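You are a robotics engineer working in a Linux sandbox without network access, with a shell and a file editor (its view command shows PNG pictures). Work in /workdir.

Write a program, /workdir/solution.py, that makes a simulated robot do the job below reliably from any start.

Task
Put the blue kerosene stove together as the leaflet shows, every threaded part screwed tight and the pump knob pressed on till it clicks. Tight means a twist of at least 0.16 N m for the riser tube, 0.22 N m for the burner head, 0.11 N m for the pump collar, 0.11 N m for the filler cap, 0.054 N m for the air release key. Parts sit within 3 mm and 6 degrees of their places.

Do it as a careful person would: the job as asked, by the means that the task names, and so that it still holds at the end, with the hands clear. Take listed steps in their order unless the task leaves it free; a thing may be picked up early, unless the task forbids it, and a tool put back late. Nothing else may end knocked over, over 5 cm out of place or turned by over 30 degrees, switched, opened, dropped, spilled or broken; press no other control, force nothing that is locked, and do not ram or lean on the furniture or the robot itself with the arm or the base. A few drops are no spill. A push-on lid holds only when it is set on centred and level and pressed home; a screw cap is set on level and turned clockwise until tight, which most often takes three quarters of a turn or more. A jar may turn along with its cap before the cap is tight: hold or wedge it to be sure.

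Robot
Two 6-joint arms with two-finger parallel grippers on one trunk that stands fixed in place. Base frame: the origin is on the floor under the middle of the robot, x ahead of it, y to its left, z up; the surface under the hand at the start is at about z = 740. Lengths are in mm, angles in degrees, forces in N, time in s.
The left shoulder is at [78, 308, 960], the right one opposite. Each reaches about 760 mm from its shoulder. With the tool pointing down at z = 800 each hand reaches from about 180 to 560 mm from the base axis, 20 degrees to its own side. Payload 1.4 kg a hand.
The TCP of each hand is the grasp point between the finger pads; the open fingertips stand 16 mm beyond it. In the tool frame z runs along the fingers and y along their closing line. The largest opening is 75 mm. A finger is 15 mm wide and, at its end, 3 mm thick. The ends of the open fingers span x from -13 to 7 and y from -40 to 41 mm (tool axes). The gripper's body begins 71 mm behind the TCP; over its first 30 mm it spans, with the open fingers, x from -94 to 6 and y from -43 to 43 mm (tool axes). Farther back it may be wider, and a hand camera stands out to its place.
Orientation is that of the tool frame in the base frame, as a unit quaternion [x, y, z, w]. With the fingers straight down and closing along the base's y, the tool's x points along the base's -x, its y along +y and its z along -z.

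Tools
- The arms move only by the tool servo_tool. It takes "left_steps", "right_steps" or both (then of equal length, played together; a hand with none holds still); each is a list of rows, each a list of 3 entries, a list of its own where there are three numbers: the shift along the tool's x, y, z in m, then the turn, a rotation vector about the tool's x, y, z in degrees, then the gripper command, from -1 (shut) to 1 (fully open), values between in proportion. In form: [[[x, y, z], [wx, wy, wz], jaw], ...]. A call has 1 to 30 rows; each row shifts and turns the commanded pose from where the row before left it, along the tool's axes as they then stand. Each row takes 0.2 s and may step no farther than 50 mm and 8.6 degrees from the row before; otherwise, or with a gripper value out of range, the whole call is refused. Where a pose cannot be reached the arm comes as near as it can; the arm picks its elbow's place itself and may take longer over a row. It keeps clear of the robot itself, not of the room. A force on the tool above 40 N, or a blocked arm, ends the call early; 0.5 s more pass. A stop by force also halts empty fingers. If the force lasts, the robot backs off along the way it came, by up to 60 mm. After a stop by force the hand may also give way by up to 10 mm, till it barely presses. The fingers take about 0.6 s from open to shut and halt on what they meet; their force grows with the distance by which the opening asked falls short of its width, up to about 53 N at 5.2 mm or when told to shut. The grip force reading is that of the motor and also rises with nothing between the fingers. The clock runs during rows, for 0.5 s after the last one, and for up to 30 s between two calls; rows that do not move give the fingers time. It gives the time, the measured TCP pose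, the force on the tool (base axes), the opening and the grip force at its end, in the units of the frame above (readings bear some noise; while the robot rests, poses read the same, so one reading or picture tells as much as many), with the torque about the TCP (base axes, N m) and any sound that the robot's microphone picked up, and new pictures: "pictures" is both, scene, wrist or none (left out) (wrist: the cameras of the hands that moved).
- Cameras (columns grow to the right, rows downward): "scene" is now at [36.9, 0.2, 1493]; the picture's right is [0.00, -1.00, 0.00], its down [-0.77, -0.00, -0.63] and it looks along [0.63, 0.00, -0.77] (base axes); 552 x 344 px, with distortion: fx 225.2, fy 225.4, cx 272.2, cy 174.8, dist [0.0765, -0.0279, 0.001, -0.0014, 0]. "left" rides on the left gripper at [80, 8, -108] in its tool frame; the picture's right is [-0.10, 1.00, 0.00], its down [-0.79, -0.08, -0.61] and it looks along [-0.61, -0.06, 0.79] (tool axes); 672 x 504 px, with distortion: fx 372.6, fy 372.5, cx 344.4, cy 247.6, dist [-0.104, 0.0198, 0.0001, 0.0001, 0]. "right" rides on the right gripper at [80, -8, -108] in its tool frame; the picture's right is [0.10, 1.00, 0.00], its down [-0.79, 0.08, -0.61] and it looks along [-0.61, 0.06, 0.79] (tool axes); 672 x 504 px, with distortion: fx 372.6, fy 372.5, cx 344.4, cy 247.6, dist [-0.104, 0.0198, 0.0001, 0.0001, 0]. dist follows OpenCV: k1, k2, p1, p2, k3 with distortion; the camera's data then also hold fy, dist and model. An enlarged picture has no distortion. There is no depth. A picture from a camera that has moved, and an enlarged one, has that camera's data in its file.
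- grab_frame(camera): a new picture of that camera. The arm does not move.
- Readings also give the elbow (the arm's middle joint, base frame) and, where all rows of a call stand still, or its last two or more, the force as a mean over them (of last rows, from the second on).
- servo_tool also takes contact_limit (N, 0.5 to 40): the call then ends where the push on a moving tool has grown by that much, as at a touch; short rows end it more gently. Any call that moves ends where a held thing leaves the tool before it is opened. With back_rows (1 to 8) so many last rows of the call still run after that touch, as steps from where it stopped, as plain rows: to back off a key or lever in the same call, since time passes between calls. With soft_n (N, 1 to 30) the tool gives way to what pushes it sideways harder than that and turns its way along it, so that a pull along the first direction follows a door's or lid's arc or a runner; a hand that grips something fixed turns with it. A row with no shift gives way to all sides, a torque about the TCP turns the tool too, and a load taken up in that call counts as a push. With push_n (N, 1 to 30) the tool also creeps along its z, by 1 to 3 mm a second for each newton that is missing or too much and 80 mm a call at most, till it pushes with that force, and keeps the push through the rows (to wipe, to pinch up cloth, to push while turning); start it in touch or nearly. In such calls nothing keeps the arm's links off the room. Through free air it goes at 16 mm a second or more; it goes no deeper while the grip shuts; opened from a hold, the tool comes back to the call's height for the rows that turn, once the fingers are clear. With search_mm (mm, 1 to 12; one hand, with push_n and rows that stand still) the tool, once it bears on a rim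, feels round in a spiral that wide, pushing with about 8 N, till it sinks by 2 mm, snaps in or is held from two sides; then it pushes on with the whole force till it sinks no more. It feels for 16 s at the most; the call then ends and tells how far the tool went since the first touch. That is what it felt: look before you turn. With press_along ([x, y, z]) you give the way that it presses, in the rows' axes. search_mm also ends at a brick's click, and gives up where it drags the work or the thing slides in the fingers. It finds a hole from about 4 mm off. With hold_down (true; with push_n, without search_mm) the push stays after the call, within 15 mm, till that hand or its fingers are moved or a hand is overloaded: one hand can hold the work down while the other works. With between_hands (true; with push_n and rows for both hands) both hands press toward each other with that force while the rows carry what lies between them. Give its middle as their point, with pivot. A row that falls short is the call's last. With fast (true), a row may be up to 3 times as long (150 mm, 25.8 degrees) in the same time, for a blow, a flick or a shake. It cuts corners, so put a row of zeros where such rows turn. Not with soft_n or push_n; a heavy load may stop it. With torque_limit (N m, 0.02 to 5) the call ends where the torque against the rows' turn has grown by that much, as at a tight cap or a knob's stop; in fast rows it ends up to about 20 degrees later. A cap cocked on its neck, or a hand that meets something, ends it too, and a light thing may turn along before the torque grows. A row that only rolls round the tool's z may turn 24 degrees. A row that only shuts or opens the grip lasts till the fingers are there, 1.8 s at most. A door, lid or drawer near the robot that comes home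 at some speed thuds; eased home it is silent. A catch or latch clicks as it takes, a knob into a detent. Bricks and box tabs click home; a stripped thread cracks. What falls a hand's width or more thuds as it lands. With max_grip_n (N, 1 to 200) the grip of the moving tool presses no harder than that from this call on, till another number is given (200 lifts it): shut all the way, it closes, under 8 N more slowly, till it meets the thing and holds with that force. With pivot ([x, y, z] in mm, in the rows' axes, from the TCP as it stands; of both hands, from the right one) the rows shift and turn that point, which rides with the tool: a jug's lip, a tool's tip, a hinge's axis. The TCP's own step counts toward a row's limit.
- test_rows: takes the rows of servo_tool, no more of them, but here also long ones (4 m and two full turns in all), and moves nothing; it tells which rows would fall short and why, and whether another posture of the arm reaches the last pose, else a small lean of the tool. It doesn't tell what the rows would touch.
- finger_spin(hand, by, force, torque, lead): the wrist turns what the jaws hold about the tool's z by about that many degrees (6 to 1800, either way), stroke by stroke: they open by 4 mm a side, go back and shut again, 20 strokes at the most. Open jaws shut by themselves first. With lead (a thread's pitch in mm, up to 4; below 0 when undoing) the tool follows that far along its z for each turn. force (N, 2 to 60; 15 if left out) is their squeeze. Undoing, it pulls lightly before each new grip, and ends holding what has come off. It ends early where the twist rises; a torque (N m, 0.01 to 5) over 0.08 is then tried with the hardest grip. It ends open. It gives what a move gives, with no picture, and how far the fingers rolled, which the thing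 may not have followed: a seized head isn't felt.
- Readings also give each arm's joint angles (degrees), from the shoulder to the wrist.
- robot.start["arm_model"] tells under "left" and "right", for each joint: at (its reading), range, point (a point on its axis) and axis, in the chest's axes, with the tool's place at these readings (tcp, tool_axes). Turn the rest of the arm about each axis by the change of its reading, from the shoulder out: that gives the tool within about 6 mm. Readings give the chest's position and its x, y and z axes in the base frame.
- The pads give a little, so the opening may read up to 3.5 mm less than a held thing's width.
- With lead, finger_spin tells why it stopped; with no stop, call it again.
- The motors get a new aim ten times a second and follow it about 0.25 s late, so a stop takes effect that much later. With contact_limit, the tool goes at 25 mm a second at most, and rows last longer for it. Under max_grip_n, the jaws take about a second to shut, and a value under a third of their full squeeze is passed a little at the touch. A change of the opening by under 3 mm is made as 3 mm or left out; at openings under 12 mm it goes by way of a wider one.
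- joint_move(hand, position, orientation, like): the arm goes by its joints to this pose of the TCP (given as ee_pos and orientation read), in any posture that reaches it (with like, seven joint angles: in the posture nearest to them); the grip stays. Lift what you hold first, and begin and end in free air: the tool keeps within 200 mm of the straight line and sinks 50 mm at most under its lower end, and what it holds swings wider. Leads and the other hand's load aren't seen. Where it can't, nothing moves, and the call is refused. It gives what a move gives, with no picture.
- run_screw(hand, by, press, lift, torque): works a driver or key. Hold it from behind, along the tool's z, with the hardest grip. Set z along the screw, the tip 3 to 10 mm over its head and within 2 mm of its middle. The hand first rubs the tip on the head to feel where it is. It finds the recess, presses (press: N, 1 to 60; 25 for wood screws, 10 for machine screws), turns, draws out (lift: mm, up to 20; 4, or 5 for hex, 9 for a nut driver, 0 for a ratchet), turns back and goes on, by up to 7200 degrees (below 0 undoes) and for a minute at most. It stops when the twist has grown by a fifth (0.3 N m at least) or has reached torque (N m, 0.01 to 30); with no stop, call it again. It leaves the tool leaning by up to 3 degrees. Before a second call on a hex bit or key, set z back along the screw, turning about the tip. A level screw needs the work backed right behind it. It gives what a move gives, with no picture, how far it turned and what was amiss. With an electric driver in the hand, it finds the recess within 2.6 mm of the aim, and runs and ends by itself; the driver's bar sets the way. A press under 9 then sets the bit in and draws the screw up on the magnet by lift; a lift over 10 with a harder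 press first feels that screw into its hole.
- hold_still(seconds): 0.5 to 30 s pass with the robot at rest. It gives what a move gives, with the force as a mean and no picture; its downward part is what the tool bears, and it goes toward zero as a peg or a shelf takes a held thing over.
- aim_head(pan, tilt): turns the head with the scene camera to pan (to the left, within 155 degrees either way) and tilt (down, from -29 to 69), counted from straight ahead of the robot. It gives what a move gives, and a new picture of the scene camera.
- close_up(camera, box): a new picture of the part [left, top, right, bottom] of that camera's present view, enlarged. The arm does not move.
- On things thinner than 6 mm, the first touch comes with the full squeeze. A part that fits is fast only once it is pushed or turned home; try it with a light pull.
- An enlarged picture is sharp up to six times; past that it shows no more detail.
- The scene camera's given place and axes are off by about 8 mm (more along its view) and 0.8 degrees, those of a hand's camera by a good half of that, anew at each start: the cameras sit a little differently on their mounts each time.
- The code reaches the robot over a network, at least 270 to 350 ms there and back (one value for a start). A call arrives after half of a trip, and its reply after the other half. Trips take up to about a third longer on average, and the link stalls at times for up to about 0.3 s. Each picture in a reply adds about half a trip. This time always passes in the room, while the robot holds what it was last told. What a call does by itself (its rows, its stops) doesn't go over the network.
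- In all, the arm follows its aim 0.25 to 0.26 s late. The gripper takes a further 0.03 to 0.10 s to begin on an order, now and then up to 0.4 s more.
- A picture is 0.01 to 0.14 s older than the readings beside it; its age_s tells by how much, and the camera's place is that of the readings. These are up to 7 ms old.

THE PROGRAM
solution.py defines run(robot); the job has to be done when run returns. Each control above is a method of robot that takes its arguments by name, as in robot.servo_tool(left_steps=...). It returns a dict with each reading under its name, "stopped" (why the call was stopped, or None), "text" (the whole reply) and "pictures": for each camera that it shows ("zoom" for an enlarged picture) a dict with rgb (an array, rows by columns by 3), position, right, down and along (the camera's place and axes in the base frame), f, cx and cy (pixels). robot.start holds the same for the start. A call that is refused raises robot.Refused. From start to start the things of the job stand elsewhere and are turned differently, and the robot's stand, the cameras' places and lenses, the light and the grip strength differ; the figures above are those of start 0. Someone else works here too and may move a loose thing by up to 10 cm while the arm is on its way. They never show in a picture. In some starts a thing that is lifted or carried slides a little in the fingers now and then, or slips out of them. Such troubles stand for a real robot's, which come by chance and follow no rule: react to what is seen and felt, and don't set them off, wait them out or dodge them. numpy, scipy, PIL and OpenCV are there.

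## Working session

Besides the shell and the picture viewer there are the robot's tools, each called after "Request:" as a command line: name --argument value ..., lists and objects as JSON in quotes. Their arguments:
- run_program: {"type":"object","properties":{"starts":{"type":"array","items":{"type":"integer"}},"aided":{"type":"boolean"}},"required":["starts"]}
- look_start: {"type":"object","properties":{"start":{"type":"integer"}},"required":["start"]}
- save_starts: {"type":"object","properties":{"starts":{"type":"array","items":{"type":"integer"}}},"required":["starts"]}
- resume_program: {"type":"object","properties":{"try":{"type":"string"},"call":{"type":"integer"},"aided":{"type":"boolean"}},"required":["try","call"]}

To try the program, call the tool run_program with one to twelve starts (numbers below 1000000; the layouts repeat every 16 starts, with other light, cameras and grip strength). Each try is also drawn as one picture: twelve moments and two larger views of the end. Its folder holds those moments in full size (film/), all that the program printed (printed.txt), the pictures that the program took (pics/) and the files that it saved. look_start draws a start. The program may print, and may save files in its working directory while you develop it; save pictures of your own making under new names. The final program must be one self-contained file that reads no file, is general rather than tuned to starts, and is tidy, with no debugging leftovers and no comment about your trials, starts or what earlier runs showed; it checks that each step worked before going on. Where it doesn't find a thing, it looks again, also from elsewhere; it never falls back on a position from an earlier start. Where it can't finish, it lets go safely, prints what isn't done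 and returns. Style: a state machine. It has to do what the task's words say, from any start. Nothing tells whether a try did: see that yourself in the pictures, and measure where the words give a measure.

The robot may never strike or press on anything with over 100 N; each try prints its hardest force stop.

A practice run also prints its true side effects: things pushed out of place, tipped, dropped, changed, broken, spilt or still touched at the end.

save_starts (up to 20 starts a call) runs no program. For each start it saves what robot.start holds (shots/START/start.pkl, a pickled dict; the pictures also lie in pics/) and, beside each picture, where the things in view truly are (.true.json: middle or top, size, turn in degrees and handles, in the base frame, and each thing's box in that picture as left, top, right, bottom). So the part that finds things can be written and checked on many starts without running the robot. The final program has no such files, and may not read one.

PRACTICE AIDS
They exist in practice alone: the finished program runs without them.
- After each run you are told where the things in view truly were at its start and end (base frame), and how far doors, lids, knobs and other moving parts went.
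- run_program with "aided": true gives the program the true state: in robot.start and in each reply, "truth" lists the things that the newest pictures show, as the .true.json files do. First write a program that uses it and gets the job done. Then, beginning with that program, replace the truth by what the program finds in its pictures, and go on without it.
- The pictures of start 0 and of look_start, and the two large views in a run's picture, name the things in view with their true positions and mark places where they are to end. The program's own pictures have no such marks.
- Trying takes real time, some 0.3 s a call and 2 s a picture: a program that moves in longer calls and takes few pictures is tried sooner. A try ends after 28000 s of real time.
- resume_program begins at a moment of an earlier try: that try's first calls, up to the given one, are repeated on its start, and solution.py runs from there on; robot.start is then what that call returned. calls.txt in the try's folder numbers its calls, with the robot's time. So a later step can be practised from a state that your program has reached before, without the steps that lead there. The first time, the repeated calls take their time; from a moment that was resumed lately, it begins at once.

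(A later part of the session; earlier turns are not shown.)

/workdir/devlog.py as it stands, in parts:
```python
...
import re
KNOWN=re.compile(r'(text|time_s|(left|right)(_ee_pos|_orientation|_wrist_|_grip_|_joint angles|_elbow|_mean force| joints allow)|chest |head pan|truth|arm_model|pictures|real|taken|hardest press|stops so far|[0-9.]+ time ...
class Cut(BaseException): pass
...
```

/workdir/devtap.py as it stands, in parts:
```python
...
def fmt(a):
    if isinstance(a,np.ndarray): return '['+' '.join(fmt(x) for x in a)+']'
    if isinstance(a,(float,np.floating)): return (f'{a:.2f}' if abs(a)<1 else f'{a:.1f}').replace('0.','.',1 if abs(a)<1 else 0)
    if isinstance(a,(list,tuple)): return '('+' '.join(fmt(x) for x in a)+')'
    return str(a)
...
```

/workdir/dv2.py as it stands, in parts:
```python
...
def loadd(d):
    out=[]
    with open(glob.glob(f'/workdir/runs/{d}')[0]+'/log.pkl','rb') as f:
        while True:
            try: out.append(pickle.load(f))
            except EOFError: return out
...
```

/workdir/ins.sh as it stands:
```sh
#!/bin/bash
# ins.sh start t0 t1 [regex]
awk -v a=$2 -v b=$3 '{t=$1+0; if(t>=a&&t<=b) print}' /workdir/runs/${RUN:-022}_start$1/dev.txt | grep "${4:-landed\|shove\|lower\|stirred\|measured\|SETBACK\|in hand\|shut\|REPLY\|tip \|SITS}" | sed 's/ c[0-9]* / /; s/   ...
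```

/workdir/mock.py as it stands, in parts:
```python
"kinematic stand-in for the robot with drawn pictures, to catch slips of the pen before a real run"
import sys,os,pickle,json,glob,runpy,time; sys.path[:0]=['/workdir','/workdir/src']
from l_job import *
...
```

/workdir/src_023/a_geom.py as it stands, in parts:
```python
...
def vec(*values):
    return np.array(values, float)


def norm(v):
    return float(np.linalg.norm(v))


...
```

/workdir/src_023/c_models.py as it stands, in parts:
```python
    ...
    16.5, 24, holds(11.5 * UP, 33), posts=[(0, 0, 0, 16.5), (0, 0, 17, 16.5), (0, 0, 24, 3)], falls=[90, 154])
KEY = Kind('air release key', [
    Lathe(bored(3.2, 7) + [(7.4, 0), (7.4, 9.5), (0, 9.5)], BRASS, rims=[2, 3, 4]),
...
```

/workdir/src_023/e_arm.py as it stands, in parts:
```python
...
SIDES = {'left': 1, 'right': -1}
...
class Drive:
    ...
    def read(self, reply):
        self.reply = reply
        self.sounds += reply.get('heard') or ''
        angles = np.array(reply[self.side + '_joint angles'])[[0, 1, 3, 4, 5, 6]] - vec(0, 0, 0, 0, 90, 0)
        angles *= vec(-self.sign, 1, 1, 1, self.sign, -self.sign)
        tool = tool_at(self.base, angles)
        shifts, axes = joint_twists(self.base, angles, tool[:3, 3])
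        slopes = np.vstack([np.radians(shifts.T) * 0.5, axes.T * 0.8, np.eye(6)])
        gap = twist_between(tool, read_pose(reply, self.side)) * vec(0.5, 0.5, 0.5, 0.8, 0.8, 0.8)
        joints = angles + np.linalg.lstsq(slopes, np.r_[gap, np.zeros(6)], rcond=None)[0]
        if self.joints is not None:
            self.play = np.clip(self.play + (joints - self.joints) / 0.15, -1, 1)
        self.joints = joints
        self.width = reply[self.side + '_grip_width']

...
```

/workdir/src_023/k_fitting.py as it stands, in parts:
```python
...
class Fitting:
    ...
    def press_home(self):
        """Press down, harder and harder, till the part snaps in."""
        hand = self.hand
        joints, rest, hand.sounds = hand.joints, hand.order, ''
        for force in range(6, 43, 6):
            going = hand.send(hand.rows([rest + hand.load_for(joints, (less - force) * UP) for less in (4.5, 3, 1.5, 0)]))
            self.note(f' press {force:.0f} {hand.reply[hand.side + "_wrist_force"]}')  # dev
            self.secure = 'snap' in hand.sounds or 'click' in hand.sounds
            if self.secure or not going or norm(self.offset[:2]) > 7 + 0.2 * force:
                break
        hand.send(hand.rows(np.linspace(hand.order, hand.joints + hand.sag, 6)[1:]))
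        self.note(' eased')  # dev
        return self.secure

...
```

```bash
cd /workdir; cat > calls.py <<'EOF'
import sys; sys.path[:0]=['/workdir','/workdir/src','/tmp']
from dv2 import *
from devtap import fmt
run,t0,t1=sys.argv[1],float(sys.argv[2]),float(sys.argv[3]); side=sys.argv[4] if len(sys.argv)>4 else 'right'
for n,k,r in loadd(run):
    if 'time_s' in r and t0<=r['time_s']<=t1 and side+'_ee_pos' in r:
        sg=SIDES[side]; a=np.array(r[side+'_joint angles'])[[0,1,3,4,5,6]]-vec(0,0,0,0,90,0); a*=vec(-sg,1,1,1,sg,-sg)
        rows=k.get(side+'_steps',[])
        print(r['time_s'],n[:6],len(rows),'J',fmt(a.round()).replace('.0',''),'P',fmt(np.array(r[side+'_ee_pos'])),'F',fmt(np.array(r[side+'_wrist_force']).round()).replace('.0',''),'w',r[side+'_grip_width'],(r.get('stopped') or '')[:90],r.get('heard') or '', 'step',round(sum(norm(x[0]) for x in rows)*1000),round(sum(norm(x[1]) for x in rows)))
EOF
python3 calls.py 023_start406 140 160; python3 calls.py 023_start406 666 680; grep -E "stopped in" runs/023_start431/dev.txt runs/023_start410/dev.txt| cut -c1-170
```

```text
140.7 servo_ 10 J [4 17 154 -36 -27 27] P [390.8 -333.5 785.7] F [2 -0 4] w 49.0   step 162 61
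143.6 servo_ 4 J [3 22 152 -37 -27 28] P [400.9 -339.3 775.7] F [-4 1 3] w 49.0   step 26 3
145.8 servo_ 6 J [1 28 148 -41 -24 24] P [418.2 -347.9 760.1] F [-22 7 25] w 48.3   step 40 4
147.1 servo_ 2 J [1 28 148 -40 -25 24] P [417.9 -347.3 761.4] F [-3 1 6] w 48.8 stopped in row 2 (right hand): the force on the tool passed its limit at 50 N (the reading  step 13 3
148.2 joint_ 0 J [1 27 148 -40 -25 24] P [418.0 -347.4 761.8] F [-8 1 6] w 48.8   step 0 0
149.5 servo_ 2 J [1 28 147 -40 -25 24] P [423.4 -348.0 761.7] F [-0 2 2] w 49.0 stopped in row 2 (right hand): the force on the tool passed its limit at 40 N (the reading  step 22 4
150.7 joint_ 0 J [1 28 147 -40 -25 24] P [423.6 -348.1 761.8] F [-5 2 3] w 49.0   step 0 0
151.9 servo_ 2 J [1 29 146 -41 -25 24] P [426.2 -349.3 760.2] F [-20 10 24] w 49.0   step 17 3
153.3 servo_ 2 J [1 29 146 -40 -25 24] P [426.0 -348.6 761.3] F [-3 2 6] w 49.0 stopped in row 2 (right hand): the force on the tool passed its limit at 43 N (the reading  step 8 1
154.4 joint_ 0 J [1 29 146 -40 -25 24] P [426.2 -348.6 761.7] F [-7 3 5] w 49.0   step 0 0
155.9 servo_ 2 J [1 29 146 -40 -26 24] P [426.7 -348.8 762.1] F [-4 2 2] w 22.8   step 0 0
158.3 servo_ 7 J [5 15 152 -32 -28 29] P [401.8 -328.6 798.5] F [4 -2 -5] w 22.8   step 58 2
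666.8 servo_ 5 J [-20 20 158 -49 0 0] P [377.6 -410.8 777.8] F [-3 3 4] w 49.0   step 38 5
669.0 servo_ 6 J [-19 27 154 -53 0 -0] P [393.4 -416.7 762.8] F [-3 3 6] w 48.8 stopped in row 6 (right hand): the force on the tool passed its limit at 42 N (the reading  step 41 5
670.1 joint_ 0 J [-19 27 154 -53 0 0] P [393.7 -415.7 763.4] F [-4 1 4] w 48.8   step 0 0
671.4 servo_ 2 J [-20 28 154 -53 0 -0] P [393.6 -417.1 761.4] F [-22 11 29] w 48.5   step 20 1
672.5 servo_ 2 J [-19 27 154 -53 0 -0] P [393.4 -416.8 762.8] F [-2 2 5] w 48.8 stopped in row 2 (right hand): the force on the tool passed its limit at 55 N (the reading  step 14 2
673.7 joint_ 0 J [-19 27 154 -53 0 0] P [393.9 -415.8 763.4] F [-1 1 3] w 49.0   step 0 0
675.0 servo_ 2 J [-19 28 154 -53 0 -0] P [393.8 -417.4 761.2] F [-23 12 30] w 48.5   step 19 1
676.1 servo_ 2 J [-19 27 154 -53 0 -0] P [393.8 -416.9 762.7] F [-3 3 6] w 48.8 stopped in row 2 (right hand): the force on the tool passed its limit at 47 N (the reading  step 13 1
677.2 joint_ 0 J [-19 27 154 -53 0 0] P [393.9 -415.9 763.2] F [-2 2 3] w 48.8   step 0 0
678.7 servo_ 2 J [-19 27 154 -53 -0 -0] P [393.8 -416.7 763.5] F [1 1 -2] w 22.8   step 0 0
runs/023_start431/dev.txt:65s c31 p17 REPLY servo_tool {'stopped': 'stopped in row 7 (right hand): the held thing left the tool; the commanded pose is now the measured on
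runs/023_start431/dev.txt:504s c249 p62 REPLY servo_tool {'stopped': 'stopped in row 4 (right hand): the held thing left the tool; the commanded pose is now the measured 
runs/023_start431/dev.txt:617s c313 p88 REPLY servo_tool {'stopped': 'stopped in row 2 (right hand): the force on the tool passed its limit at 45 N (the readings are from
runs/023_start431/dev.txt:621s c316 p88 REPLY servo_tool {'stopped': 'stopped in row 2 (right hand): the force on the tool passed its limit at 48 N (the readings are from
runs/023_start431/dev.txt:625s c319 p88 REPLY servo_tool {'stopped': 'stopped in row 1 (right hand): the force on the tool passed its limit at 40 N (the readings are from
runs/023_start431/dev.txt:646s c332 p91 REPLY servo_tool {'stopped': 'stopped in row 2 (right hand): the force on the tool passed its limit at 47 N (the readings are from
runs/023_start431/dev.txt:648s c334 p91 REPLY servo_tool {'stopped': 'stopped in row 2 (right hand): the force on the tool passed its limit at 40 N (the readings are from
runs/023_start431/dev.txt:720s c372 p97 REPLY servo_tool {'stopped': 'stopped in row 1 (right hand): the force on the tool passed its limit at 40 N (the readings are from
runs/023_start431/dev.txt:746s c387 p100 REPLY servo_tool {'stopped': 'stopped in row 2 (right hand): the force on the tool passed its limit at 40 N (the readings are fro
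runs/023_start410/dev.txt:207s c102 p30 REPLY servo_tool {'stopped': 'stopped in row 2 (left hand): the force on the tool passed its limit at 47 N (the readings are from 
runs/023_start410/dev.txt:210s c105 p30 REPLY servo_tool {'stopped': 'stopped in row 2 (left hand): the force on the tool passed its limit at 42 N (the readings are from 
runs/023_start410/dev.txt:286s c142 p33 REPLY servo_tool {'stopped': 'stopped in row 6 (left hand): the held thing left the tool; the commanded pose is now the measured o
runs/023_start410/dev.txt:477s c230 p49 REPLY servo_tool {'stopped': 'stopped in row 6 (left hand): the held thing left the tool; the commanded pose is now the measured o
```

```bash
cd /workdir; for s in 415 431; do echo "## $s"; grep -E "=====|TOPPLE|recognise|put |RESULT|SETBACK|stopped in|Trace" runs/023_start$s/dev.txt | sed 's/ c[0-9]* / /; s/\.0 / /g; s/ \.00/ 0/g; s/REPLY.*hand): //; s/(the readings.*//; s/burner //; s/pump //; s/air release //; s/ tube//; s/[0-9]*MB//' | grep -v "=====" | cut -c1-190; done
```

```text
## 415
73s p17 put riser 0 [316.9 -302.3 740.0] (T [284.4 -295.0] 0 57 5 0)
178s p26 put outer cap 0 [483.8 -182.1 740.0] (T [229.8 159.1] 0 28 -20 0)
178s p26 RESULT outer cap 0 ((T [229.8 159.1] 0 28 -20 0))
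199s p30 recognise knob 0 ((0 0 .91 .53 26) (45 -9 .92 .39 -3) (90 -45 .90 .29 -21) (180 0 .72 .10 -58) (45 180 .87 .25 -28) (90 129 .88 .29 -21)) (T [381.8 369.0] 0 22 -29 0)
223s p31 put knob 0 [409.4 -554.7 740.0] (T [603.5 69.8] 0 22 -69 0)
223s p31 RESULT knob 0 ((T [603.5 69.8] 0 22 -69 0))
245s p33 TOPPLE head 96 [425.8 -448.3 792.0]
256s p36 recognise head 64 ((0 0 .84 .17 -68) (64 159 .96 .64 85) (165 171 .92 .33 -20) (165 0 .87 .31 -24)) (T [499.6 90.1] -19 60 -70 63)
278s p37 put head 2 [339.6 -450.5 740.0] (T [492.4 1.4] 0 46 -50 0)
278s p37 RESULT head 0 ((T [492.4 1.4] 0 46 -50 0))
297s p38 TOPPLE key 70 [510.1 -460.5 759.7]
307s p41 recognise key 0 ((0 69 .62 .18 -22) (90 -3 .67 .17 -27) (113 -147 .74 .18 -27) (90 -174 .59 .18 -23) (113 42 .54 .12 -32)) (T [507.8 163.7] -4 27 68 63)
307s p41 RESULT key 0 ((T [507.8 163.7] -4 27 68 63))
328s p42 TOPPLE knob 99 [440.1 -423.9 798.7]
339s p45 recognise knob 45 ((0 0 .86 .28 -21) (45 123 .95 .50 19) (90 177 .90 .33 -13) (45 -66 .83 .23 -31) (90 -3 .90 .25 -28)) (T [622 176.8] -8 32 -61 49)
364s p46 put knob 3 [424 -554.7 740.0] (T [600.9 76.0] 0 22 -88 0)
364s p46 RESULT knob 0 ((T [600.9 76.0] 0 22 -88 0))
381s p47 TOPPLE inner cap 70 [517.9 -268.5 757.7]
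391s p50 recognise inner cap 0 ((0 0 .88 .30 -12) (90 177 .93 .10 -28) (180 0 .88 .23 -27) (90 0 .80 .21 -31)) (T [324.4 178.6] -4 26 0 90)
391s p50 RESULT inner cap 0 ((T [324.4 178.6] -4 26 0 90))
415s p51 TOPPLE priming cup 93 [422 -345 798.2]
425s p54 recognise priming cup 0 ((0 0 .98 .53 62) (180 0 .91 .29 -39)) (T [397.6 122.3] 0 13 80 0)
425s p54 RESULT priming cup 0 ((T [397.6 122.3] 0 13 80 0))
452s p55 TOPPLE filler cap 70 [411.3 451.2 760.7]
461s p58 recognise filler cap 154 ((0 0 .79 .33 -12) (154 -81 .98 .50 24) (154 90 .94 .31 -23)) (T [-393.8 72.4] -9 32 173 152)
487s p59 put filler cap 154 [380 436.7 740.0] (T [-394.1 81.5] -9 32 11 152)
491s p61 recognise filler cap 154 ((0 0 .82 .31 -17) (154 126 .99 .53 32) (154 -48 .94 .30 -24)) (T [-394.1 81.5] -9 32 11 152)
515s p62 put filler cap 64 [380.4 436.7 740.0] (T [-365.6 74.4] -9 32 -169 152)
518s p64 recognise filler cap 154 ((0 0 .94 .44 7) (154 -6 .97 .50 25) (154 180 .93 .24 -40)) (T [-365.6 74.4] -9 32 -169 152)
540s p65 put filler cap 154 [363 418.7 740.0] (T [-380.6 60.5] -9 32 -64 152)
543s p67 recognise filler cap 154 ((0 0 .83 .34 -8) (154 105 .98 .51 27) (154 -69 .93 .32 -21)) (T [-380.6 60.5] -9 32 -64 152)
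572s p68 put filler cap 70 [412.3 421.7 740.0] (T [-407.8 115.5] -10 33 -116 152)
575s p70 recognise filler cap 154 ((0 0 .85 .37 -6) (90 -150 .92 .29 -20) (154 24 .94 .50 21) (90 39 .93 .26 -30)) (T [-407.8 115.5] -10 33 -116 152)
598s p71 put filler cap 154 [408 448.7 740.0] (T [-408.3 108.5] -10 33 -40 152)
600s p73 recognise filler cap 0 ((0 0 .85 .34 -9) (154 0 .98 .32 -20) (154 171 .91 .21 -48)) (T [-408.3 108.5] -10 33 -40 152)
600s p73 RESULT filler cap 0 ((T [-408.3 108.5] -10 33 -40 152))
624s p74 TOPPLE riser 97 [450.4 -443.2 798.1]
635s p77 recognise riser 90 ((0 3 .75 .30 -41) (90 159 .96 .46 19) (90 -18 .74 .17 -72)) (T [477.4 101.7] -6 32 -23 90)
646s p78 SETBACK Trouble('the fingers have missed the riser')
655s p80 recognise riser 90 ((90 159 .96 .51 36)) (T [477.4 101.7] -6 32 -23 90)
667s p81 SETBACK Trouble('the fingers have missed the riser')
676s p83 recognise riser 90 ((90 159 .95 .49 32) (90 -24 .71 .21 -64)) (T [478.4 101.6] -6 32 -23 90)
688s p84 SETBACK Trouble('the fingers have missed the riser')
696s p86 recognise riser 90 ((0 0 .77 .28 -45) (90 159 .95 .47 22) (90 -18 .77 .23 -53)) (T [478.4 101.6] -6 32 -23 90)
708s p87 SETBACK Trouble('the fingers have missed the riser')
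716s p89 recognise riser 90 ((90 159 .97 .49 31)) (T [476.6 104.8] -6 32 -23 90)
732s p90 SETBACK Trouble('the fingers have missed the riser')
741s p92 recognise riser 90 ((90 159 .96 .49 31) (90 -15 .71 .26 -48)) (T [475.6 104.8] -6 32 -23 90)
741s p92 RESULT riser 90 ((T [475.6 104.8] -6 32 -23 90))
762s p93 TOPPLE outer cap 70 [506.3 -176.1 762.6]
773s p96 recognise outer cap 90 ((0 0 .80 .26 -28) (90 9 .98 .45 16) (180 0 .80 .20 -61) (90 -171 .98 .69 60)) (T [234.3 165.8] -8 49 -172 90)
796s p97 put outer cap 6 [486.9 -162.7 740.0] (T [206.8 160.7] 0 28 -43 0)
800s p99 recognise outer cap 0 ((0 0 .99 .53 26) (90 30 .80 .16 -76) (180 0 .99 .38 -7) (90 -153 .79 .17 -50)) (T [206.8 160.7] 0 28 -43 0)
800s p99 RESULT outer cap 0 ((T [206.8 160.7] 0 28 -43 0))
821s p100 TOPPLE collar 99 [437.6 -253 797.6]
832s p103 recognise collar 0 ((0 0 .98 .77 66) (180 0 .93 .47 19)) (T [295.8 128.4] 0 15 -98 0)
832s p103 RESULT collar 0 ((T [295.8 128.4] 0 15 -98 0))
855s p104 put head 0 [323.7 -483.4 740.0] (T [526 -20.0] 0 46 -26 0)
858s p106 recognise head 0 ((0 0 .98 .66 90) (64 144 .88 .19 -83) (165 -141 .79 .23 -52) (165 45 .77 .23 -53)) (T [526 -20.0] 0 46 -26 0)
858s p106 RESULT head 0 ((T [526 -20.0] 0 46 -26 0))
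863s p107 SETBACK Trouble('the key is not where it was')
874s p110 recognise key 113 ((0 66 .56 .34 -3) (90 -12 .73 .49 3) (113 -15 .75 .55 5) (90 171 .56 .83 10) (113 174 .57 .50 3)) (T [507.8 163.7] -4 27 68 63)
881s p111 SETBACK Trouble('the key is not where it was')
890s p114 recognise key 90 ((0 153 .65 .18 -33) (90 9 .60 .13 -47) (113 114 .64 .13 -46) (90 -168 .57 .17 -32) (113 -57 .53 .11 -49)) (T [507.8 163.7] -4 27 68 63)
897s p115 SETBACK Trouble('the key is not where it was')
906s p118 recognise key 0 ((0 75 .88 .46 1) (90 -144 .78 .13 -10) (113 -135 .80 .22 -4) (113 45 .63 .04 -10)) (T [507.8 163.7] -4 27 68 63)
915s p120 SETBACK Trouble('the key is not where it was')
926s p123 recognise key 113 ((0 66 .60 .24 -5) (90 -15 .77 .17 -1) (113 -15 .76 .48 1) (90 171 .56 .66 3) (113 174 .57 .91 4)) (T [507.8 163.7] -4 27 68 63)
926s p123 RESULT key 113 ((T [507.8 163.7] -4 27 68 63))
951s p124 put knob 0 [408.8 -554.4 740.0] (T [600.9 61.0] 0 22 -83 0)
955s p126 recognise knob 0 ((0 0 .96 .49 17) (45 24 .96 .27 -25) (90 -48 .94 .24 -30) (180 0 .91 .35 -9) (45 -147 .93 .34 -10) (90 132 .85 .24 -31)) (T [600.9 61.0] 0 22 -83 0)
955s p126 RESULT knob 0 ((T [600.9 61.0] 0 22 -83 0))
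976s p127 TOPPLE inner cap 98 [425.5 -298.7 797.0]
987s p130 recognise inner cap 90 ((0 0 .90 .27 -15) (90 -87 .95 .33 -7) (180 0 .89 .21 -29) (90 90 .87 .30 -9)) (T [343 87.0] -3 25 -92 90)
1012s p131 put inner cap 90 [348.8 -299.1 740.0] (T [349.5 21.4] -4 26 -103 90)
1015s p133 recognise inner cap 0 ((0 0 .89 .24 -18) (90 159 .95 .11 -27) (180 0 .87 .23 -28) (90 -15 .78 .20 -32)) (T [349.5 21.4] -4 26 -103 90)
1015s p133 RESULT inner cap 0 ((T [349.5 21.4] -4 26 -103 90))
1038s p134 TOPPLE priming cup 70 [516.9 -347.2 763.6]
1047s p137 recognise priming cup 0 ((0 0 .97 .55 68) (180 0 .88 .30 -34)) (T [399.2 201.4] 0 13 0 0)
1047s p137 RESULT priming cup 0 ((T [399.2 201.4] 0 13 0 0))
1074s p138 TOPPLE filler cap 99 [420.2 467.7 805.0]
1084s p141 recognise filler cap 0 ((0 0 .96 .76 68) (154 12 .91 .36 -9) (154 -162 .87 .19 -53)) (T [-414.7 88.9] 0 24 144 0)
1084s p141 RESULT filler cap 0 ((T [-414.7 88.9] 0 24 144 0))
1099s p142 SETBACK Trouble('the fingers have missed the riser')
1108s p144 recognise riser 90 ((90 159 .95 .49 32) (90 -21 .71 .21 -66)) (T [476.6 104.8] -6 32 -25 90)
1119s p145 SETBACK Trouble('the fingers have missed the riser')
1128s p147 recognise riser 90 ((90 156 .95 .49 30) (90 -24 .73 .20 -69)) (T [475.7 105.8] -6 32 -25 90)
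1140s p148 SETBACK Trouble('the fingers have missed the riser')
1149s p150 recognise riser 90 ((0 3 .72 .28 -45) (90 159 .96 .48 26) (90 -18 .75 .23 -52)) (T [476.8 107.8] -6 32 -25 90)
1160s p151 SETBACK Trouble('the fingers have missed the riser')
1169s p153 recognise riser 90 ((90 159 .95 .50 33) (90 -18 .71 .25 -50)) (T [476.8 107.8] -6 32 -25 90)
1181s p154 SETBACK Trouble('the fingers have missed the riser')
1190s p156 recognise riser 90 ((90 159 .95 .48 27) (90 -24 .73 .20 -67)) (T [475.9 108.8] -6 32 -25 90)
1190s p156 RESULT riser 90 ((T [475.9 108.8] -6 32 -25 90))
1210s p157 TOPPLE outer cap 92 [505.9 -175.4 797.3]
1222s p160 recognise outer cap 0 ((0 0 .98 .68 57) (90 -174 .92 .27 -28) (180 0 .99 .40 0) (90 12 .91 .17 -77)) (T [214.4 211.3] 0 28 -131 0)
1222s p160 RESULT outer cap 0 ((T [214.4 211.3] 0 28 -131 0))
1240s p161 TOPPLE collar 69 [456 -267.2 756.6]
1250s p164 recognise collar 0 ((0 0 .94 .71 53) (180 0 .98 .51 30)) (T [310.3 91.3] 0 15 -20 180)
1250s p164 RESULT collar 0 ((T [310.3 91.3] 0 15 -20 180))
## 431
65s p17 the held thing left the tool; the commanded pose is now the measured one', 'stopped in row 7 (right hand)': 'the held thing left the tool; the commanded pose is now the measured one'
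66s p17 SETBACK Trouble('the riser has slipped in the fingers')
79s p20 recognise riser 0 ((0 27 .96 .73 130)) (T [127.7 -216.0] 0 57 -9 0)
101s p21 put riser 0 [318.3 -286.7 740.0] (T [269.6 -291.7] 0 57 -55 0)
221s p30 put outer cap 0 [484.9 -166.4 740.0] (T [213.1 164.3] 0 28 -20 0)
221s p30 RESULT outer cap 0 ((T [213.1 164.3] 0 28 -20 0))
244s p34 recognise knob 0 ((0 0 .87 .55 30) (45 -3 .90 .38 -4) (90 -39 .87 .31 -19) (180 0 .76 .22 -36) (45 -177 .85 .26 -27) (90 132 .86 .30 -21)) (T [378.6 366.2] 0 22 -31 0)
266s p35 put knob 0 [424.7 -556.1 740.0] (T [602.5 83.9] 0 22 -71 0)
266s p35 RESULT knob 0 ((T [602.5 83.9] 0 22 -71 0))
286s p36 TOPPLE inner cap 98 [516.6 -252.7 791.8]
297s p39 recognise inner cap 0 ((0 0 .97 .59 22) (90 165 .96 .19 -20) (180 0 .96 .45 7) (90 -15 .80 .18 -37)) (T [300.5 210.3] 0 18 122 0)
297s p39 RESULT inner cap 0 ((T [300.5 210.3] 0 18 122 0))
320s p40 TOPPLE priming cup 93 [430.1 -300.6 803.4]
330s p43 recognise priming cup 0 ((0 0 .98 .57 84) (180 0 .93 .33 -27)) (T [347.3 133.9] 0 13 -65 0)
330s p43 RESULT priming cup 0 ((T [347.3 133.9] 0 13 -65 0))
356s p44 TOPPLE filler cap 98 [390.7 422.2 797.5]
367s p47 recognise filler cap 90 ((0 0 .71 .39 -2) (90 -174 .94 .60 36) (154 87 .91 .23 -39) (90 9 .93 .44 10) (154 -84 .83 .15 -57)) (T [-324.6 86.6] -5 37 -14 95)
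389s p48 put filler cap 6 [348.1 405 740.0] (T [-369.6 45.7] 0 24 153 0)
392s p50 recognise filler cap 0 ((0 0 .98 .74 63) (154 18 .95 .36 -10) (154 -171 .90 .21 -47)) (T [-369.6 45.7] 0 24 153 0)
392s p50 RESULT filler cap 0 ((T [-369.6 45.7] 0 24 153 0))
420s p51 put riser 0 [353.1 -284.9 740.0] (T [325.6 24.1] 0 57 -54 0)
422s p53 recognise riser 0 ((0 45 .97 .76 124)) (T [325.6 24.1] 0 57 -54 0)
422s p53 RESULT riser 0 ((T [325.6 24.1] 0 57 -54 0))
442s p54 TOPPLE outer cap 93 [504.5 -171.9 797.9]
454s p57 recognise outer cap 0 ((0 0 .99 .70 64) (90 6 .90 .18 -78) (180 0 .99 .41 4) (90 -165 .91 .25 -34)) (T [213.3 209.4] 0 28 -119 0)
454s p57 RESULT outer cap 0 ((T [213.3 209.4] 0 28 -119 0))
473s p58 TOPPLE collar 69 [482 -379.3 755.3]
483s p61 recognise collar 0 ((0 0 .94 .75 61) (180 0 .98 .52 33)) (T [425 112.4] 0 15 -70 180)
483s p61 RESULT collar 0 ((T [425 112.4] 0 15 -70 180))
504s p62 the held thing left the tool; the commanded pose is now the measured one', 'stopped in row 4 (right hand)': 'the held thing left the tool; the commanded pose is now the measured one
505s p62 SETBACK Trouble('the head has slipped in the fingers')
541s p79 SETBACK Trouble('the head is not where it seemed to be')
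551s p82 recognise head 64 ((0 0 .67 .19 -64) (64 141 .79 .56 58) (165 -171 .64 .26 -38) (64 -48 .70 .24 -57) (165 6 .59 .17 -62)) -
578s p83 put head 2 [340 -450.5 740.0] -
578s p83 RESULT head 0 -
595s p84 TOPPLE key 69 [442.5 -477.2 756.4]
606s p87 recognise key 113 ((90 141 .95 .52 20) (113 141 .98 .58 34)) -
617s p88 the force on the tool passed its limit at 45 N 
621s p88 the force on the tool passed its limit at 48 N 
625s p88 the force on the tool passed its limit at 40 N 
626s p88 SETBACK Trouble('the fingers have missed the key')
635s p90 recognise key 113 ((90 141 .94 .52 19) (113 144 .97 .54 26)) -
646s p91 the force on the tool passed its limit at 47 N 
648s p91 the force on the tool passed its limit at 40 N 
666s p91 put key 29 [463.9 -470.1 740.0] (T [524 94.4] -5 17 -175 111)
670s p93 recognise key 113 ((90 -177 .96 .42 3) (113 -171 .98 .69 45)) (T [524 94.4] -5 17 -175 111)
699s p94 put key 113 [269.2 -560.6 740.0] (T [597.3 -76.1] -5 17 -142 111)
703s p96 recognise key 113 ((90 -141 .96 .39 -2) (113 -138 .98 .64 42)) (T [597.3 -76.1] -5 17 -142 111)
720s p97 the force on the tool passed its limit at 40 N 
721s p97 SETBACK Trouble('the fingers have missed the key')
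731s p99 recognise key 113 ((0 87 .75 .23 -29) (90 -129 .93 .37 -6) (113 -126 .98 .61 49)) (T [603.4 -45.4] -5 17 -129 111)
746s p100 the force on the tool passed its limit at 40 N 
750s p100 SETBACK Trouble('the fingers have missed the key')
760s p102 recognise key 113 ((90 147 .95 .46 10) (113 147 .98 .54 28)) (T [574.5 -29.4] -5 17 144 111)
760s p102 RESULT key 113 ((T [574.5 -29.4] -5 17 144 111))
784s p103 TOPPLE knob 96 [462.8 -461.6 806.1]
794s p106 recognise knob 45 ((0 0 .96 .28 -24) (45 165 .98 .53 26) (90 165 .79 .24 -32) (180 0 .78 .18 -39) (45 -15 .92 .29 -23) (90 -18 .84 .27 -27)) (T [503.9 121.9] -8 32 -143 49)
819s p107 put knob 3 [473.8 -495.4 740.0] (T [539.7 132.4] 0 22 -55 0)
819s p107 RESULT knob 0 ((T [539.7 132.4] 0 22 -55 0))
839s p108 TOPPLE inner cap 69 [455.1 -204.4 757.3]
850s p111 recognise inner cap 0 ((0 0 .84 .35 -5) (90 -168 .94 .11 -27) (180 0 .82 .26 -21)) (T [239.6 113.3] -2 24 15 90)
850s p111 RESULT inner cap 0 ((T [239.6 113.3] -2 24 15 90))
872s p112 TOPPLE priming cup 94 [471 -299.4 797.4]
881s p115 recognise priming cup 0 ((0 0 .97 .55 72) (180 0 .90 .32 -28)) (T [349.3 176.8] 0 13 41 0)
881s p115 RESULT priming cup 0 ((T [349.3 176.8] 0 13 41 0))
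908s p116 TOPPLE filler cap 71 [400.2 456.2 778.4]
918s p119 recognise filler cap 154 ((0 0 .88 .30 -19) (154 -126 .99 .50 24) (154 48 .97 .30 -25)) (T [-388.7 59.0] -10 33 13 152)
947s p120 put filler cap 64 [369.3 438.2 740.0] (T [-358.6 74.0] -10 33 54 152)
950s p122 recognise filler cap 154 ((0 0 .86 .30 -19) (154 93 .98 .51 25) (154 -93 .94 .19 -50)) (T [-358.6 74.0] -10 33 54 152)
979s p123 put filler cap 70 [350.7 400.5 740.0] (T [-357.1 51.8] -9 41 -66 101)
983s p125 recognise filler cap 90 ((0 0 .82 .24 -30) (90 -48 .82 .59 44) (154 12 .81 .17 -57) (90 132 .81 .63 45) (154 -177 .70 .20 -45)) (T [-357.1 51.8] -9 41 -66 101)
1007s p126 put filler cap 90 [348.8 406.7 740.0] (T [-363.5 46.2] -9 41 87 101)
1010s p128 recognise filler cap 90 ((0 0 .77 .17 -42) (90 102 .83 .53 32) (154 15 .76 .17 -55) (90 -75 .74 .58 34) (154 -165 .73 .16 -56)) (T [-363.5 46.2] -9 41 87 101)
1036s p129 put filler cap 6 [352.5 404.8 740.0] (T [-359.7 44.0] 0 24 63 0)
1036s p129 RESULT filler cap 0 ((T [-359.7 44.0] 0 24 63 0))
1059s p130 TOPPLE riser 96 [448.4 -267.5 790.2]
1069s p133 recognise riser 90 ((0 24 .75 .27 -52) (90 -177 .95 .46 21) (90 6 .74 .22 -55)) (T [320.1 103.7] -6 32 2 90)
1083s p134 SETBACK Trouble('the fingers have missed the riser')
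1092s p136 recognise riser 90 ((90 -177 .96 .50 35) (90 3 .71 .26 -49)) (T [320.1 103.7] -6 32 2 90)
1104s p137 SETBACK Trouble('the fingers have missed the riser')
1113s p139 recognise riser 90 ((90 -177 .95 .52 38) (90 6 .71 .23 -58)) (T [321.1 103.6] -6 32 2 90)
1129s p140 SETBACK Trouble('the fingers have missed the riser')
1137s p142 recognise riser 90 ((0 45 .75 .28 -47) (90 -174 .96 .46 20) (90 6 .76 .22 -58)) (T [320.1 103.7] -6 32 2 90)
1150s p143 SETBACK Trouble('the fingers have missed the riser')
1159s p145 recognise riser 90 ((90 -177 .94 .49 33) (90 3 .74 .26 -48)) (T [319.5 108.7] -6 32 2 90)
1170s p146 SETBACK Trouble('the fingers have missed the riser')
1180s p148 recognise riser 90 ((90 -174 .95 .51 36) (90 3 .71 .24 -53)) (T [319.6 109.7] -6 32 2 90)
1180s p148 RESULT riser 90 ((T [319.6 109.7] -6 32 2 90))
1199s p149 TOPPLE outer cap 69 [525.2 -207.9 758.6]
1209s p152 recognise outer cap 90 ((0 0 .87 .19 -43) (90 -165 .99 .69 64) (180 0 .85 .16 -76) (90 15 .99 .44 13)) (T [242.2 178.3] -3 44 -168 90)
1235s p153 put outer cap 6 [327.1 -316.2 740.0] (T [355.6 -6.1] 0 28 25 0)
1235s p153 RESULT outer cap 0 ((T [355.6 -6.1] 0 28 25 0))
1257s p154 TOPPLE collar 77 [452.8 -396 791.0]
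1267s p157 recognise collar 90 ((90 -15 .98 .65 56) (90 162 .97 .66 36)) (T [437.6 105.5] -5 37 -17 90)
1291s p158 put collar 90 [423.3 -403.3 740.0] (T [444.1 99.0] -4 36 -102 90)
1294s p160 recognise collar 90 ((90 -102 .99 .71 35) (90 81 .97 .68 31)) (T [444.1 99.0] -4 36 -102 90)
```

```bash
cd /workdir; for s in 400 410; do echo "## $s"; grep -E "=====|DROP|recognise|put |stood|SETBACK|stopped in|Trace|shut|SITS|SKIP" runs/023_start$s/dev.txt | sed 's/ c[0-9]* / /; s/\.0 / /g; s/ \.00/ 0/g; s/REPLY.*hand): //; s/(the readings.*//; s/burner //; s/pump //; s/air release //; s/ tube//; s/[0-9]*MB//' | cut -c1-200 | uniq -f2 | head -70; done
```

```text
## 400
117s p24 ===== leg 
132s p25 shut 36.3 [1.2 .10 2.2] (T [-266.7 108.0] 10 164 -80 0)
134s p25 DROP leg (0 0)
138s p25 SETBACK Trouble('the leg has slipped in the fingers')
146s p25 put leg 0 [303.9 240 740.0] (T [-212.7 -12.0] 0 154 -11 0)
151s p27 recognise leg 0 ((0 -102 .90 .63 39)) (T [-212.7 -12.0] 0 154 -11 0)
151s p27 ===== leg 
162s p28 shut 36.6 [-.06 .07 -.22] (T [-212.7 -12.0] 0 154 -11 0)
201s p32 SITS leg [-1.6 -.37 1.9 -.90 -.06 .51] .97 249 (T [32.3 -55.0] 10 164 -60 1)
201s p32 ===== leg 
218s p33 shut 36.3 [-2.4 .28 -2.2] (T [-316.7 101.0] 9 164 -80 1)
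220s p33 DROP leg (0 0)
223s p33 SETBACK Trouble('the leg has slipped in the fingers')
229s p33 ===== leg 
237s p34 shut 36.3 [-.71 .52 .06] (T [-314.7 101.0] 9 164 -80 2)
239s p34 DROP leg (25 14)
244s p34 SETBACK Trouble('the leg has slipped in the fingers')
250s p34 ===== leg 
259s p35 shut 0 [-.26 .82 1.5] (T [-365.7 92.0] 9 164 -80 1)
259s p35 SETBACK Trouble('the fingers have missed the leg')
286s p38 recognise leg 90 ((90 10 .74 .68 21) (90 -170 .75 .64 20) (90 -170 .73 .81 25) (90 10 .73 .81 25)) (T [-317.7 155.0] -1 50 99 95)
286s p38 ===== leg 
300s p39 shut 36.3 [-1.5 .69 -.95] (T [-365.7 92.0] 9 164 -80 2)
343s p43 SITS leg [-.61 .91 -.55 .95 -.46 -.67] .97 248 (T [31.3 54.0] 9 164 60 1)
343s p43 ===== leg 
343s p43 SETBACK Trouble('the leg is out of reach')
347s p43 ===== leg 
347s p43 SETBACK Trouble('the leg is out of reach')
349s p43 ===== leg 
349s p43 SETBACK Trouble('the leg is out of reach')
351s p43 ===== leg 
351s p43 SETBACK Trouble('the leg is out of reach')
354s p43 ===== leg 
354s p43 SETBACK Trouble('the leg is out of reach')
356s p43 ===== leg 
356s p43 SETBACK Trouble('the leg is out of reach')
358s p43 ===== leg 
358s p43 SETBACK Trouble('the leg is out of reach')
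365s p43 SKIP leg
365s p43 ===== plunger 
376s p44 shut 5 [.02 .84 .19] (T [-215.7 103.0] 10 110 10 0)
## 410
129s p24 ===== plunger 
148s p25 shut 4.9 [-.50 .38 .93] (T [-213.2 93.9] 10 110 11 0)
150s p25 DROP plunger (0 0)
153s p25 SETBACK Trouble('the plunger has slipped in the fingers')
159s p25 ===== plunger 
168s p26 shut 4.7 [.00 -.81 -1.3] (T [-213.2 93.9] 10 110 24 0)
170s p26 DROP plunger (30 70)
176s p26 SETBACK Trouble('the plunger has slipped in the fingers')
191s p29 recognise plunger 93 ((0 0 .91 .21 -19) (93 152 .92 .66 23)) (T [-181.3 14.1] -8 19 -34 93)
191s p29 ===== plunger 
207s p30 the force on the tool passed its limit at 47 N 
210s p30 the force on the tool passed its limit at 42 N 
213s p30 shut 4.7 [-3.3 -3.1 -7.6] (T [-185.2 16.3] -7 19 -33 93)
231s p30 stood [-5 -1.6 .16 .39 -.89 -.49] (T [-404.2 -36.3] -1 101 -177 6)
273s p32 ===== leg 
284s p33 shut 36.4 [-.97 .33 .52] (T [-265.9 100.6] 9 164 -80 2)
286s p33 the held thing left the tool; the commanded pose is now the measured one', 'stopped in row 6 (left hand)': 'the held thing left the tool; the commanded pose is now the measured one'}
287s p33 SETBACK Trouble('the leg has slipped in the fingers')
293s p33 ===== leg 
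301s p34 shut 36.4 [-.53 -.83 -.28] (T [-263.9 100.5] 9 164 -80 3)
334s p38 SITS leg [-1.1 -.32 .72 -.32 .36 .24] .96 269 (T [32.3 -56.2] 10 164 -60 0)
334s p38 ===== leg 
346s p39 shut 36.4 [.89 .61 .47] (T [-314.5 91.2] 10 164 -80 1)
348s p39 DROP leg (0 0)
351s p39 SETBACK Trouble('the leg has slipped in the fingers')
357s p39 ===== leg 
364s p40 shut 36.1 [.34 1.00 -.17] (T [-314.5 91.2] 9 164 -80 1)
366s p40 DROP leg (8 5)
371s p40 SETBACK Trouble('the leg has slipped in the fingers')
377s p40 ===== leg 
386s p41 shut 0 [1.2 -1.3 1.7] (T [-364 82.7] 9 164 -80 1)
386s p41 SETBACK Trouble('the fingers have missed the leg')
411s p43 SETBACK Trouble('the leg is not where it seemed to be')
464s p48 recognise leg 90 ((90 57 .88 .66 21) (90 -124 .73 .55 11) (90 -124 .79 .60 14) (90 57 .77 .60 15)) (T [-367 159.0] -1 22 -126 95)
464s p48 ===== leg 
475s p49 shut 36.1 [.41 1 -.81] (T [-364 81.7] 10 164 -80 1)
477s p49 the held thing left the tool; the commanded pose is now the measured one', 'stopped in row 6 (left hand)': 'the held thing left the tool; the commanded pose is now the measured one'}
478s p49 SETBACK Trouble('the leg has slipped in the fingers')
484s p49 ===== leg 
493s p50 shut 36.4 [-.54 -.69 -.24] (T [-364 82.7] 9 164 -80 2)
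546s p54 SITS leg [-.54 .54 -1.3 -.08 .02 -.90] .98 241 (T [32.2 56.0] 10 164 61 0)
546s p54 ===== leg 
564s p55 shut 36.4 [-.70 -.28 -5.6] (T [-367 159.0] -1 22 -127 95)
575s p55 put leg 90 [302.3 586.7 740.0] (T [-552.6 -1.5] 0 8 -42 90)
578s p57 recognise leg 90 ((90 140 .96 .59 30) (90 140 .83 .50 16) (90 -40 .81 .46 10) (90 -40 .80 .46 10)) (T [-552.6 -1.5] 0 8 -42 90)
578s p57 ===== leg 
595s p58 shut 36.1 [-2.1 -2.1 -5.6] (T [-554.5 .60] 0 8 -43 90)
612s p58 stood [2.4 .63 2.1 -.06 .33 .18] (T [-517 123.8] -1 154 -88 3)
731s p62 SETBACK Trouble('the leg does not go in')
792s p64 SETBACK Trouble('the leg does not slide down')
909s p70 SITS leg [-.42 1 -3.5 -.56 1.1 -.71] .97 232 (T [-63.9 -.08] 10 164 -180 1)
909s p70 ===== pot ring 
925s p72 shut 22.6 [-6.2 2.1 -2.4] (T [-264 307.8] 0 20 -25 0)
953s p76 SITS pot ring [.56 -2.1 -1.7 -1.1 -.82 -.29] .80 640 (T [1 -3.5] 152 172 -89 0)
```

```bash
cd /workdir; export RUN=023; W=140 ./ins.sh 410 595 905 'landed\|settled\|upright\|wobbled\|measured\|in hand\|tip \|try \|lower\|SETBACK\|before'
```

```text
614s p58 tip 9 0 [-.72 .69 0] [-29.4 8.9 105.9 59 0 -30.5] (0 0)
619s p60 in hand [-6.2 6 1.2 -2.4 -.41 -2.2] .97 .73 339
619s p60 measured [4.9 -15.2 48.7] 7.3 36.7 (T [-53.1 -4.7] 60 216 -177 7)
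619s p60 try 0
629s p60 landed [2.1 -.41 32.3] 8.9 36.7 (T [-71.3 -8.7] 43 200 -179 8)
633s p60 try 1
644s p60 landed [1.6 -1.8 31.8] 9 36.7 (T [-70.3 -8.8] 42 200 -179 8)
650s p60 try 2
661s p60 landed [3.2 -.54 32.4] 9.1 36.7 (T [-71.2 -6.7] 43 200 -179 9)
668s p62 in hand [-7.1 5 1.3 -2 -.80 -2.1] .97 .73 339
668s p62 measured [1.7 -17.6 49.3] 10 36.7 (T [-55.3 -8.5] 60 218 -179 9)
668s p62 try 3
679s p62 landed [2.2 -1.8 32.3] 9 36.7 (T [-69.3 -8.8] 44 201 -179 8)
682s p62 try 4
694s p62 landed [2.3 -4.7 32.9] 9 36.7 (T [-66.3 -8.0] 44 202 -179 9)
697s p62 try 5
709s p62 landed [4.3 -1.00 32.4] 9.1 36.7 (T [-70.2 -6.8] 43 200 -179 9)
714s p62 try 6
726s p62 landed [1.2 -1.6 32.1] 8.9 36.7 (T [-69.3 -8.8] 43 201 -179 9)
731s p62 SETBACK Trouble('the leg does not go in')
731s p62 tip 9 0 [-.72 .69 0] [-28.9 7.4 107.5 58.4 -2.3 -27.9] (0 0)
733s p64 in hand [-1.4 -.55 .68 .25 -.42 -.32] .97 .73 340
733s p64 measured [.54 -18.1 52.5] 9.3 36.7 (T [-54.4 -10.6] 64 221 -179 9)
733s p64 try 0
748s p64 landed [.62 -1.3 29.9] 8.4 36.7 (T [-70.5 -10.8] 42 199 -180 8)
751s p64 try 1
758s p64 landed [1.7 -2.6 32.0] 8.6 36.7 (T [-68.4 -8.9] 44 201 -180 9)
762s p64 try 2
775s p64 landed [.96 .20 32.9] 8.4 36.7 (T [-71.4 -9.7] 45 202 -180 8)
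780s p64 settled [-4.8 4.5 29.1] 6.9 36.7 (T [-75.6 -13.5] 42 198 -180 7)
782s p64 upright [-4.4 4.6 28.3] .35 36.7 (T [-69.2 -6.8] 42 196 -180 0)
785s p64 wobbled [.65 1.3 27.1] .41 36.4 (T [-64 -3.1] 42 196 179 1)
787s p64 lower 14 1.5 [-.43 .18 26.9] .39 36.4 (T [-64.1 -4.1] 42 196 179 1)
790s p64 wobbled [2.4 -2.6 27.1] .19 36.4 (T [-60.9 -1.2] 42 196 179 2)
792s p64 SETBACK Trouble('the leg does not slide down')
792s p64 tip 9 0 [-.72 .69 0] [-29 7.7 107 59 -2.3 -27.6] (0 0)
794s p66 in hand [2.2 -1.5 -1.1 .58 1.3 1.5] .96 .73 339
794s p66 measured [.11 -24.5 58.3] 9.7 36.4 (T [-49.4 -10.9] 70 227 178 9)
794s p66 try 0
805s p66 landed [.94 -2 31.7] 8.5 36.4 (T [-69.4 -9.8] 44 201 -180 8)
809s p66 try 1
819s p66 landed [1.7 -2.3 31.8] 8.7 36.4 (T [-68.4 -9.9] 44 201 -180 8)
823s p66 try 2
834s p66 landed [2.2 -.95 31.7] 8.4 36.4 (T [-70.3 -7.8] 44 201 -180 8)
841s p68 in hand [2 -1.5 -1.2 .61 1.2 1.4] .96 .74 339
841s p68 measured [-1.3 -18.9 50.6] 8.8 36.4 (T [-53.5 -11.6] 62 219 -180 8)
841s p68 try 3
857s p68 landed [1.2 -1.5 30.2] 8.6 36.4 (T [-69.5 -10.8] 42 199 -180 8)
865s p68 try 4
875s p68 landed [2 -3.6 32.4] 8.7 36.4 (T [-67.4 -8.9] 44 202 -180 9)
879s p68 try 5
889s p68 landed [3.6 -.05 30.9] 8.5 36.4 (T [-71.2 -6.7] 43 200 179 9)
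898s p68 settled [-.36 3.6 28.9] 7.6 36.4 (T [-73.4 -9.6] 41 198 179 8)
900s p68 upright [-.65 1.6 19.4] .24 36.4 (T [-65 -2.0] 32 187 -180 1)
902s p68 lower 10 1.5 [.09 .10 7.8] .40 36.4 (T [-65 -2.0] 20 175 -180 1)
904s p68 lower 0 1.5 [.17 -.06 -1.8] .40 36.4 (T [-64.9 -1.0] 11 165 -180 1)
```

```bash
cd /workdir; export RUN=023; W=140 ./ins.sh 410 619 730 'landed\|shove\| land '; W=140 ./ins.sh 410 880 900 'landed\|shove\| land '; W=140 ./ins.sh 410 305 330 'landed\|shove\| land \|tip \|settled';  W=140 ./ins.sh 400 165 195 'landed\|shove\| land \|tip \|settled'
```

```text
629s p60 land .30 .33
629s p60 landed [2.1 -.41 32.3] 8.9 36.7 (T [-71.3 -8.7] 43 200 -179 8)
631s p60 shove .48 7.7 1.6 -1.4 (T [-74.6 -13.5] 42 199 -179 7)
633s p60 shove .96 16.4 3.4 -1.7 (T [-78.9 -19.3] 42 198 -179 6)
644s p60 land 0 .36
644s p60 landed [1.6 -1.8 31.8] 9 36.7 (T [-70.3 -8.8] 42 200 -179 8)
646s p60 shove .48 4.9 1.1 -.76 (T [-72.5 -11.6] 42 199 -179 8)
648s p60 shove .96 10 1.8 -1.2 (T [-74.7 -14.5] 42 199 -179 7)
650s p60 shove 1.5 23.9 2.3 -2.8 (T [-82.1 -22.2] 40 197 -179 5)
661s p60 land -.03 .32
661s p60 landed [3.2 -.54 32.4] 9.1 36.7 (T [-71.2 -6.7] 43 200 -179 9)
663s p60 shove .48 5.8 1.2 -.81 (T [-73.4 -10.6] 42 200 -179 8)
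665s p60 shove .96 13.4 3.2 -2 (T [-76.7 -15.4] 41 198 -179 7)
679s p62 land 0 .34
679s p62 landed [2.2 -1.8 32.3] 9 36.7 (T [-69.3 -8.8] 44 201 -179 8)
680s p62 shove .48 9.3 1.8 -1.2 (T [-73.7 -14.6] 43 200 -179 7)
682s p62 shove .96 15.3 .97 -2.6 (T [-77.8 -17.4] 41 198 -179 6)
694s p62 land .26 .21
694s p62 landed [2.3 -4.7 32.9] 9 36.7 (T [-66.3 -8.0] 44 202 -179 9)
696s p62 shove .48 6.4 .41 -1.4 (T [-70.5 -10.8] 43 200 -179 7)
697s p62 shove .96 13.7 .53 -2 (T [-73.7 -15.6] 43 199 -179 6)
709s p62 land .28 .30
709s p62 landed [4.3 -1.00 32.4] 9.1 36.7 (T [-70.2 -6.8] 43 200 -179 9)
710s p62 shove .48 5.7 1.3 -2.1 (T [-72.4 -9.6] 42 199 -179 8)
712s p62 shove .96 7.4 .56 -2.2 (T [-72.5 -10.6] 42 199 -179 8)
714s p62 shove 1.5 24.1 -.58 -4.2 (T [-82.9 -19.1] 40 196 -179 5)
726s p62 land .09 .37
726s p62 landed [1.2 -1.6 32.1] 8.9 36.7 (T [-69.3 -8.8] 43 201 -179 9)
728s p62 shove .48 7.3 .31 -.62 (T [-73.6 -12.6] 43 200 -179 8)
730s p62 shove .96 15.7 .09 -1.8 (T [-77.8 -17.4] 42 199 -179 6)
886s p68 land .52 -.01
888s p68 land 3.8 .56
889s p68 land -.03 .56
889s p68 landed [3.6 -.05 30.9] 8.5 36.4 (T [-71.2 -6.7] 43 200 179 9)
890s p68 shove .48 4.2 .50 -1.1 (T [-73.4 -9.6] 42 198 179 8)
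892s p68 shove .96 6 .18 -1.6 (T [-73.4 -9.6] 41 198 179 8)
894s p68 shove 1.5 6.9 .30 -1.5 (T [-73.4 -9.6] 41 198 179 8)
896s p68 shove 2.1 7.6 .12 -1.5 (T [-73.4 -9.6] 41 198 179 8)
320s p36 land .18 -.22
320s p36 landed [5.9 -.14 35.4] 9.2 36.4 (T [30 -62.1] 45 202 -60 9)
321s p36 shove .48 5 -1.4 -3.5 (T [28.9 -64.0] 41 198 -60 8)
324s p36 settled [1.2 1.7 31.7] 8.3 36.4 (T [28.9 -64.0] 41 198 -60 8)
181s p30 land -.14 .20
181s p30 landed [4.1 .78 33.0] 8.7 36.3 (T [30.3 -63.0] 41 199 -59 9)
183s p30 shove .48 2.3 -2.3 -.08 (T [28.3 -64.0] 41 199 -59 8)
185s p30 shove .96 2.9 -2.7 -.05 (T [28.3 -64.0] 41 199 -59 8)
186s p30 shove 1.5 5.7 -3.1 -.26 (T [28.3 -66.0] 41 198 -59 8)
188s p30 shove 2.1 8.6 -1.6 -.65 (T [29.3 -68.0] 41 198 -59 8)
190s p30 settled [-1.7 1.6 29.6] 7.5 36.3 (T [30.3 -67.0] 38 195 -59 8)
```

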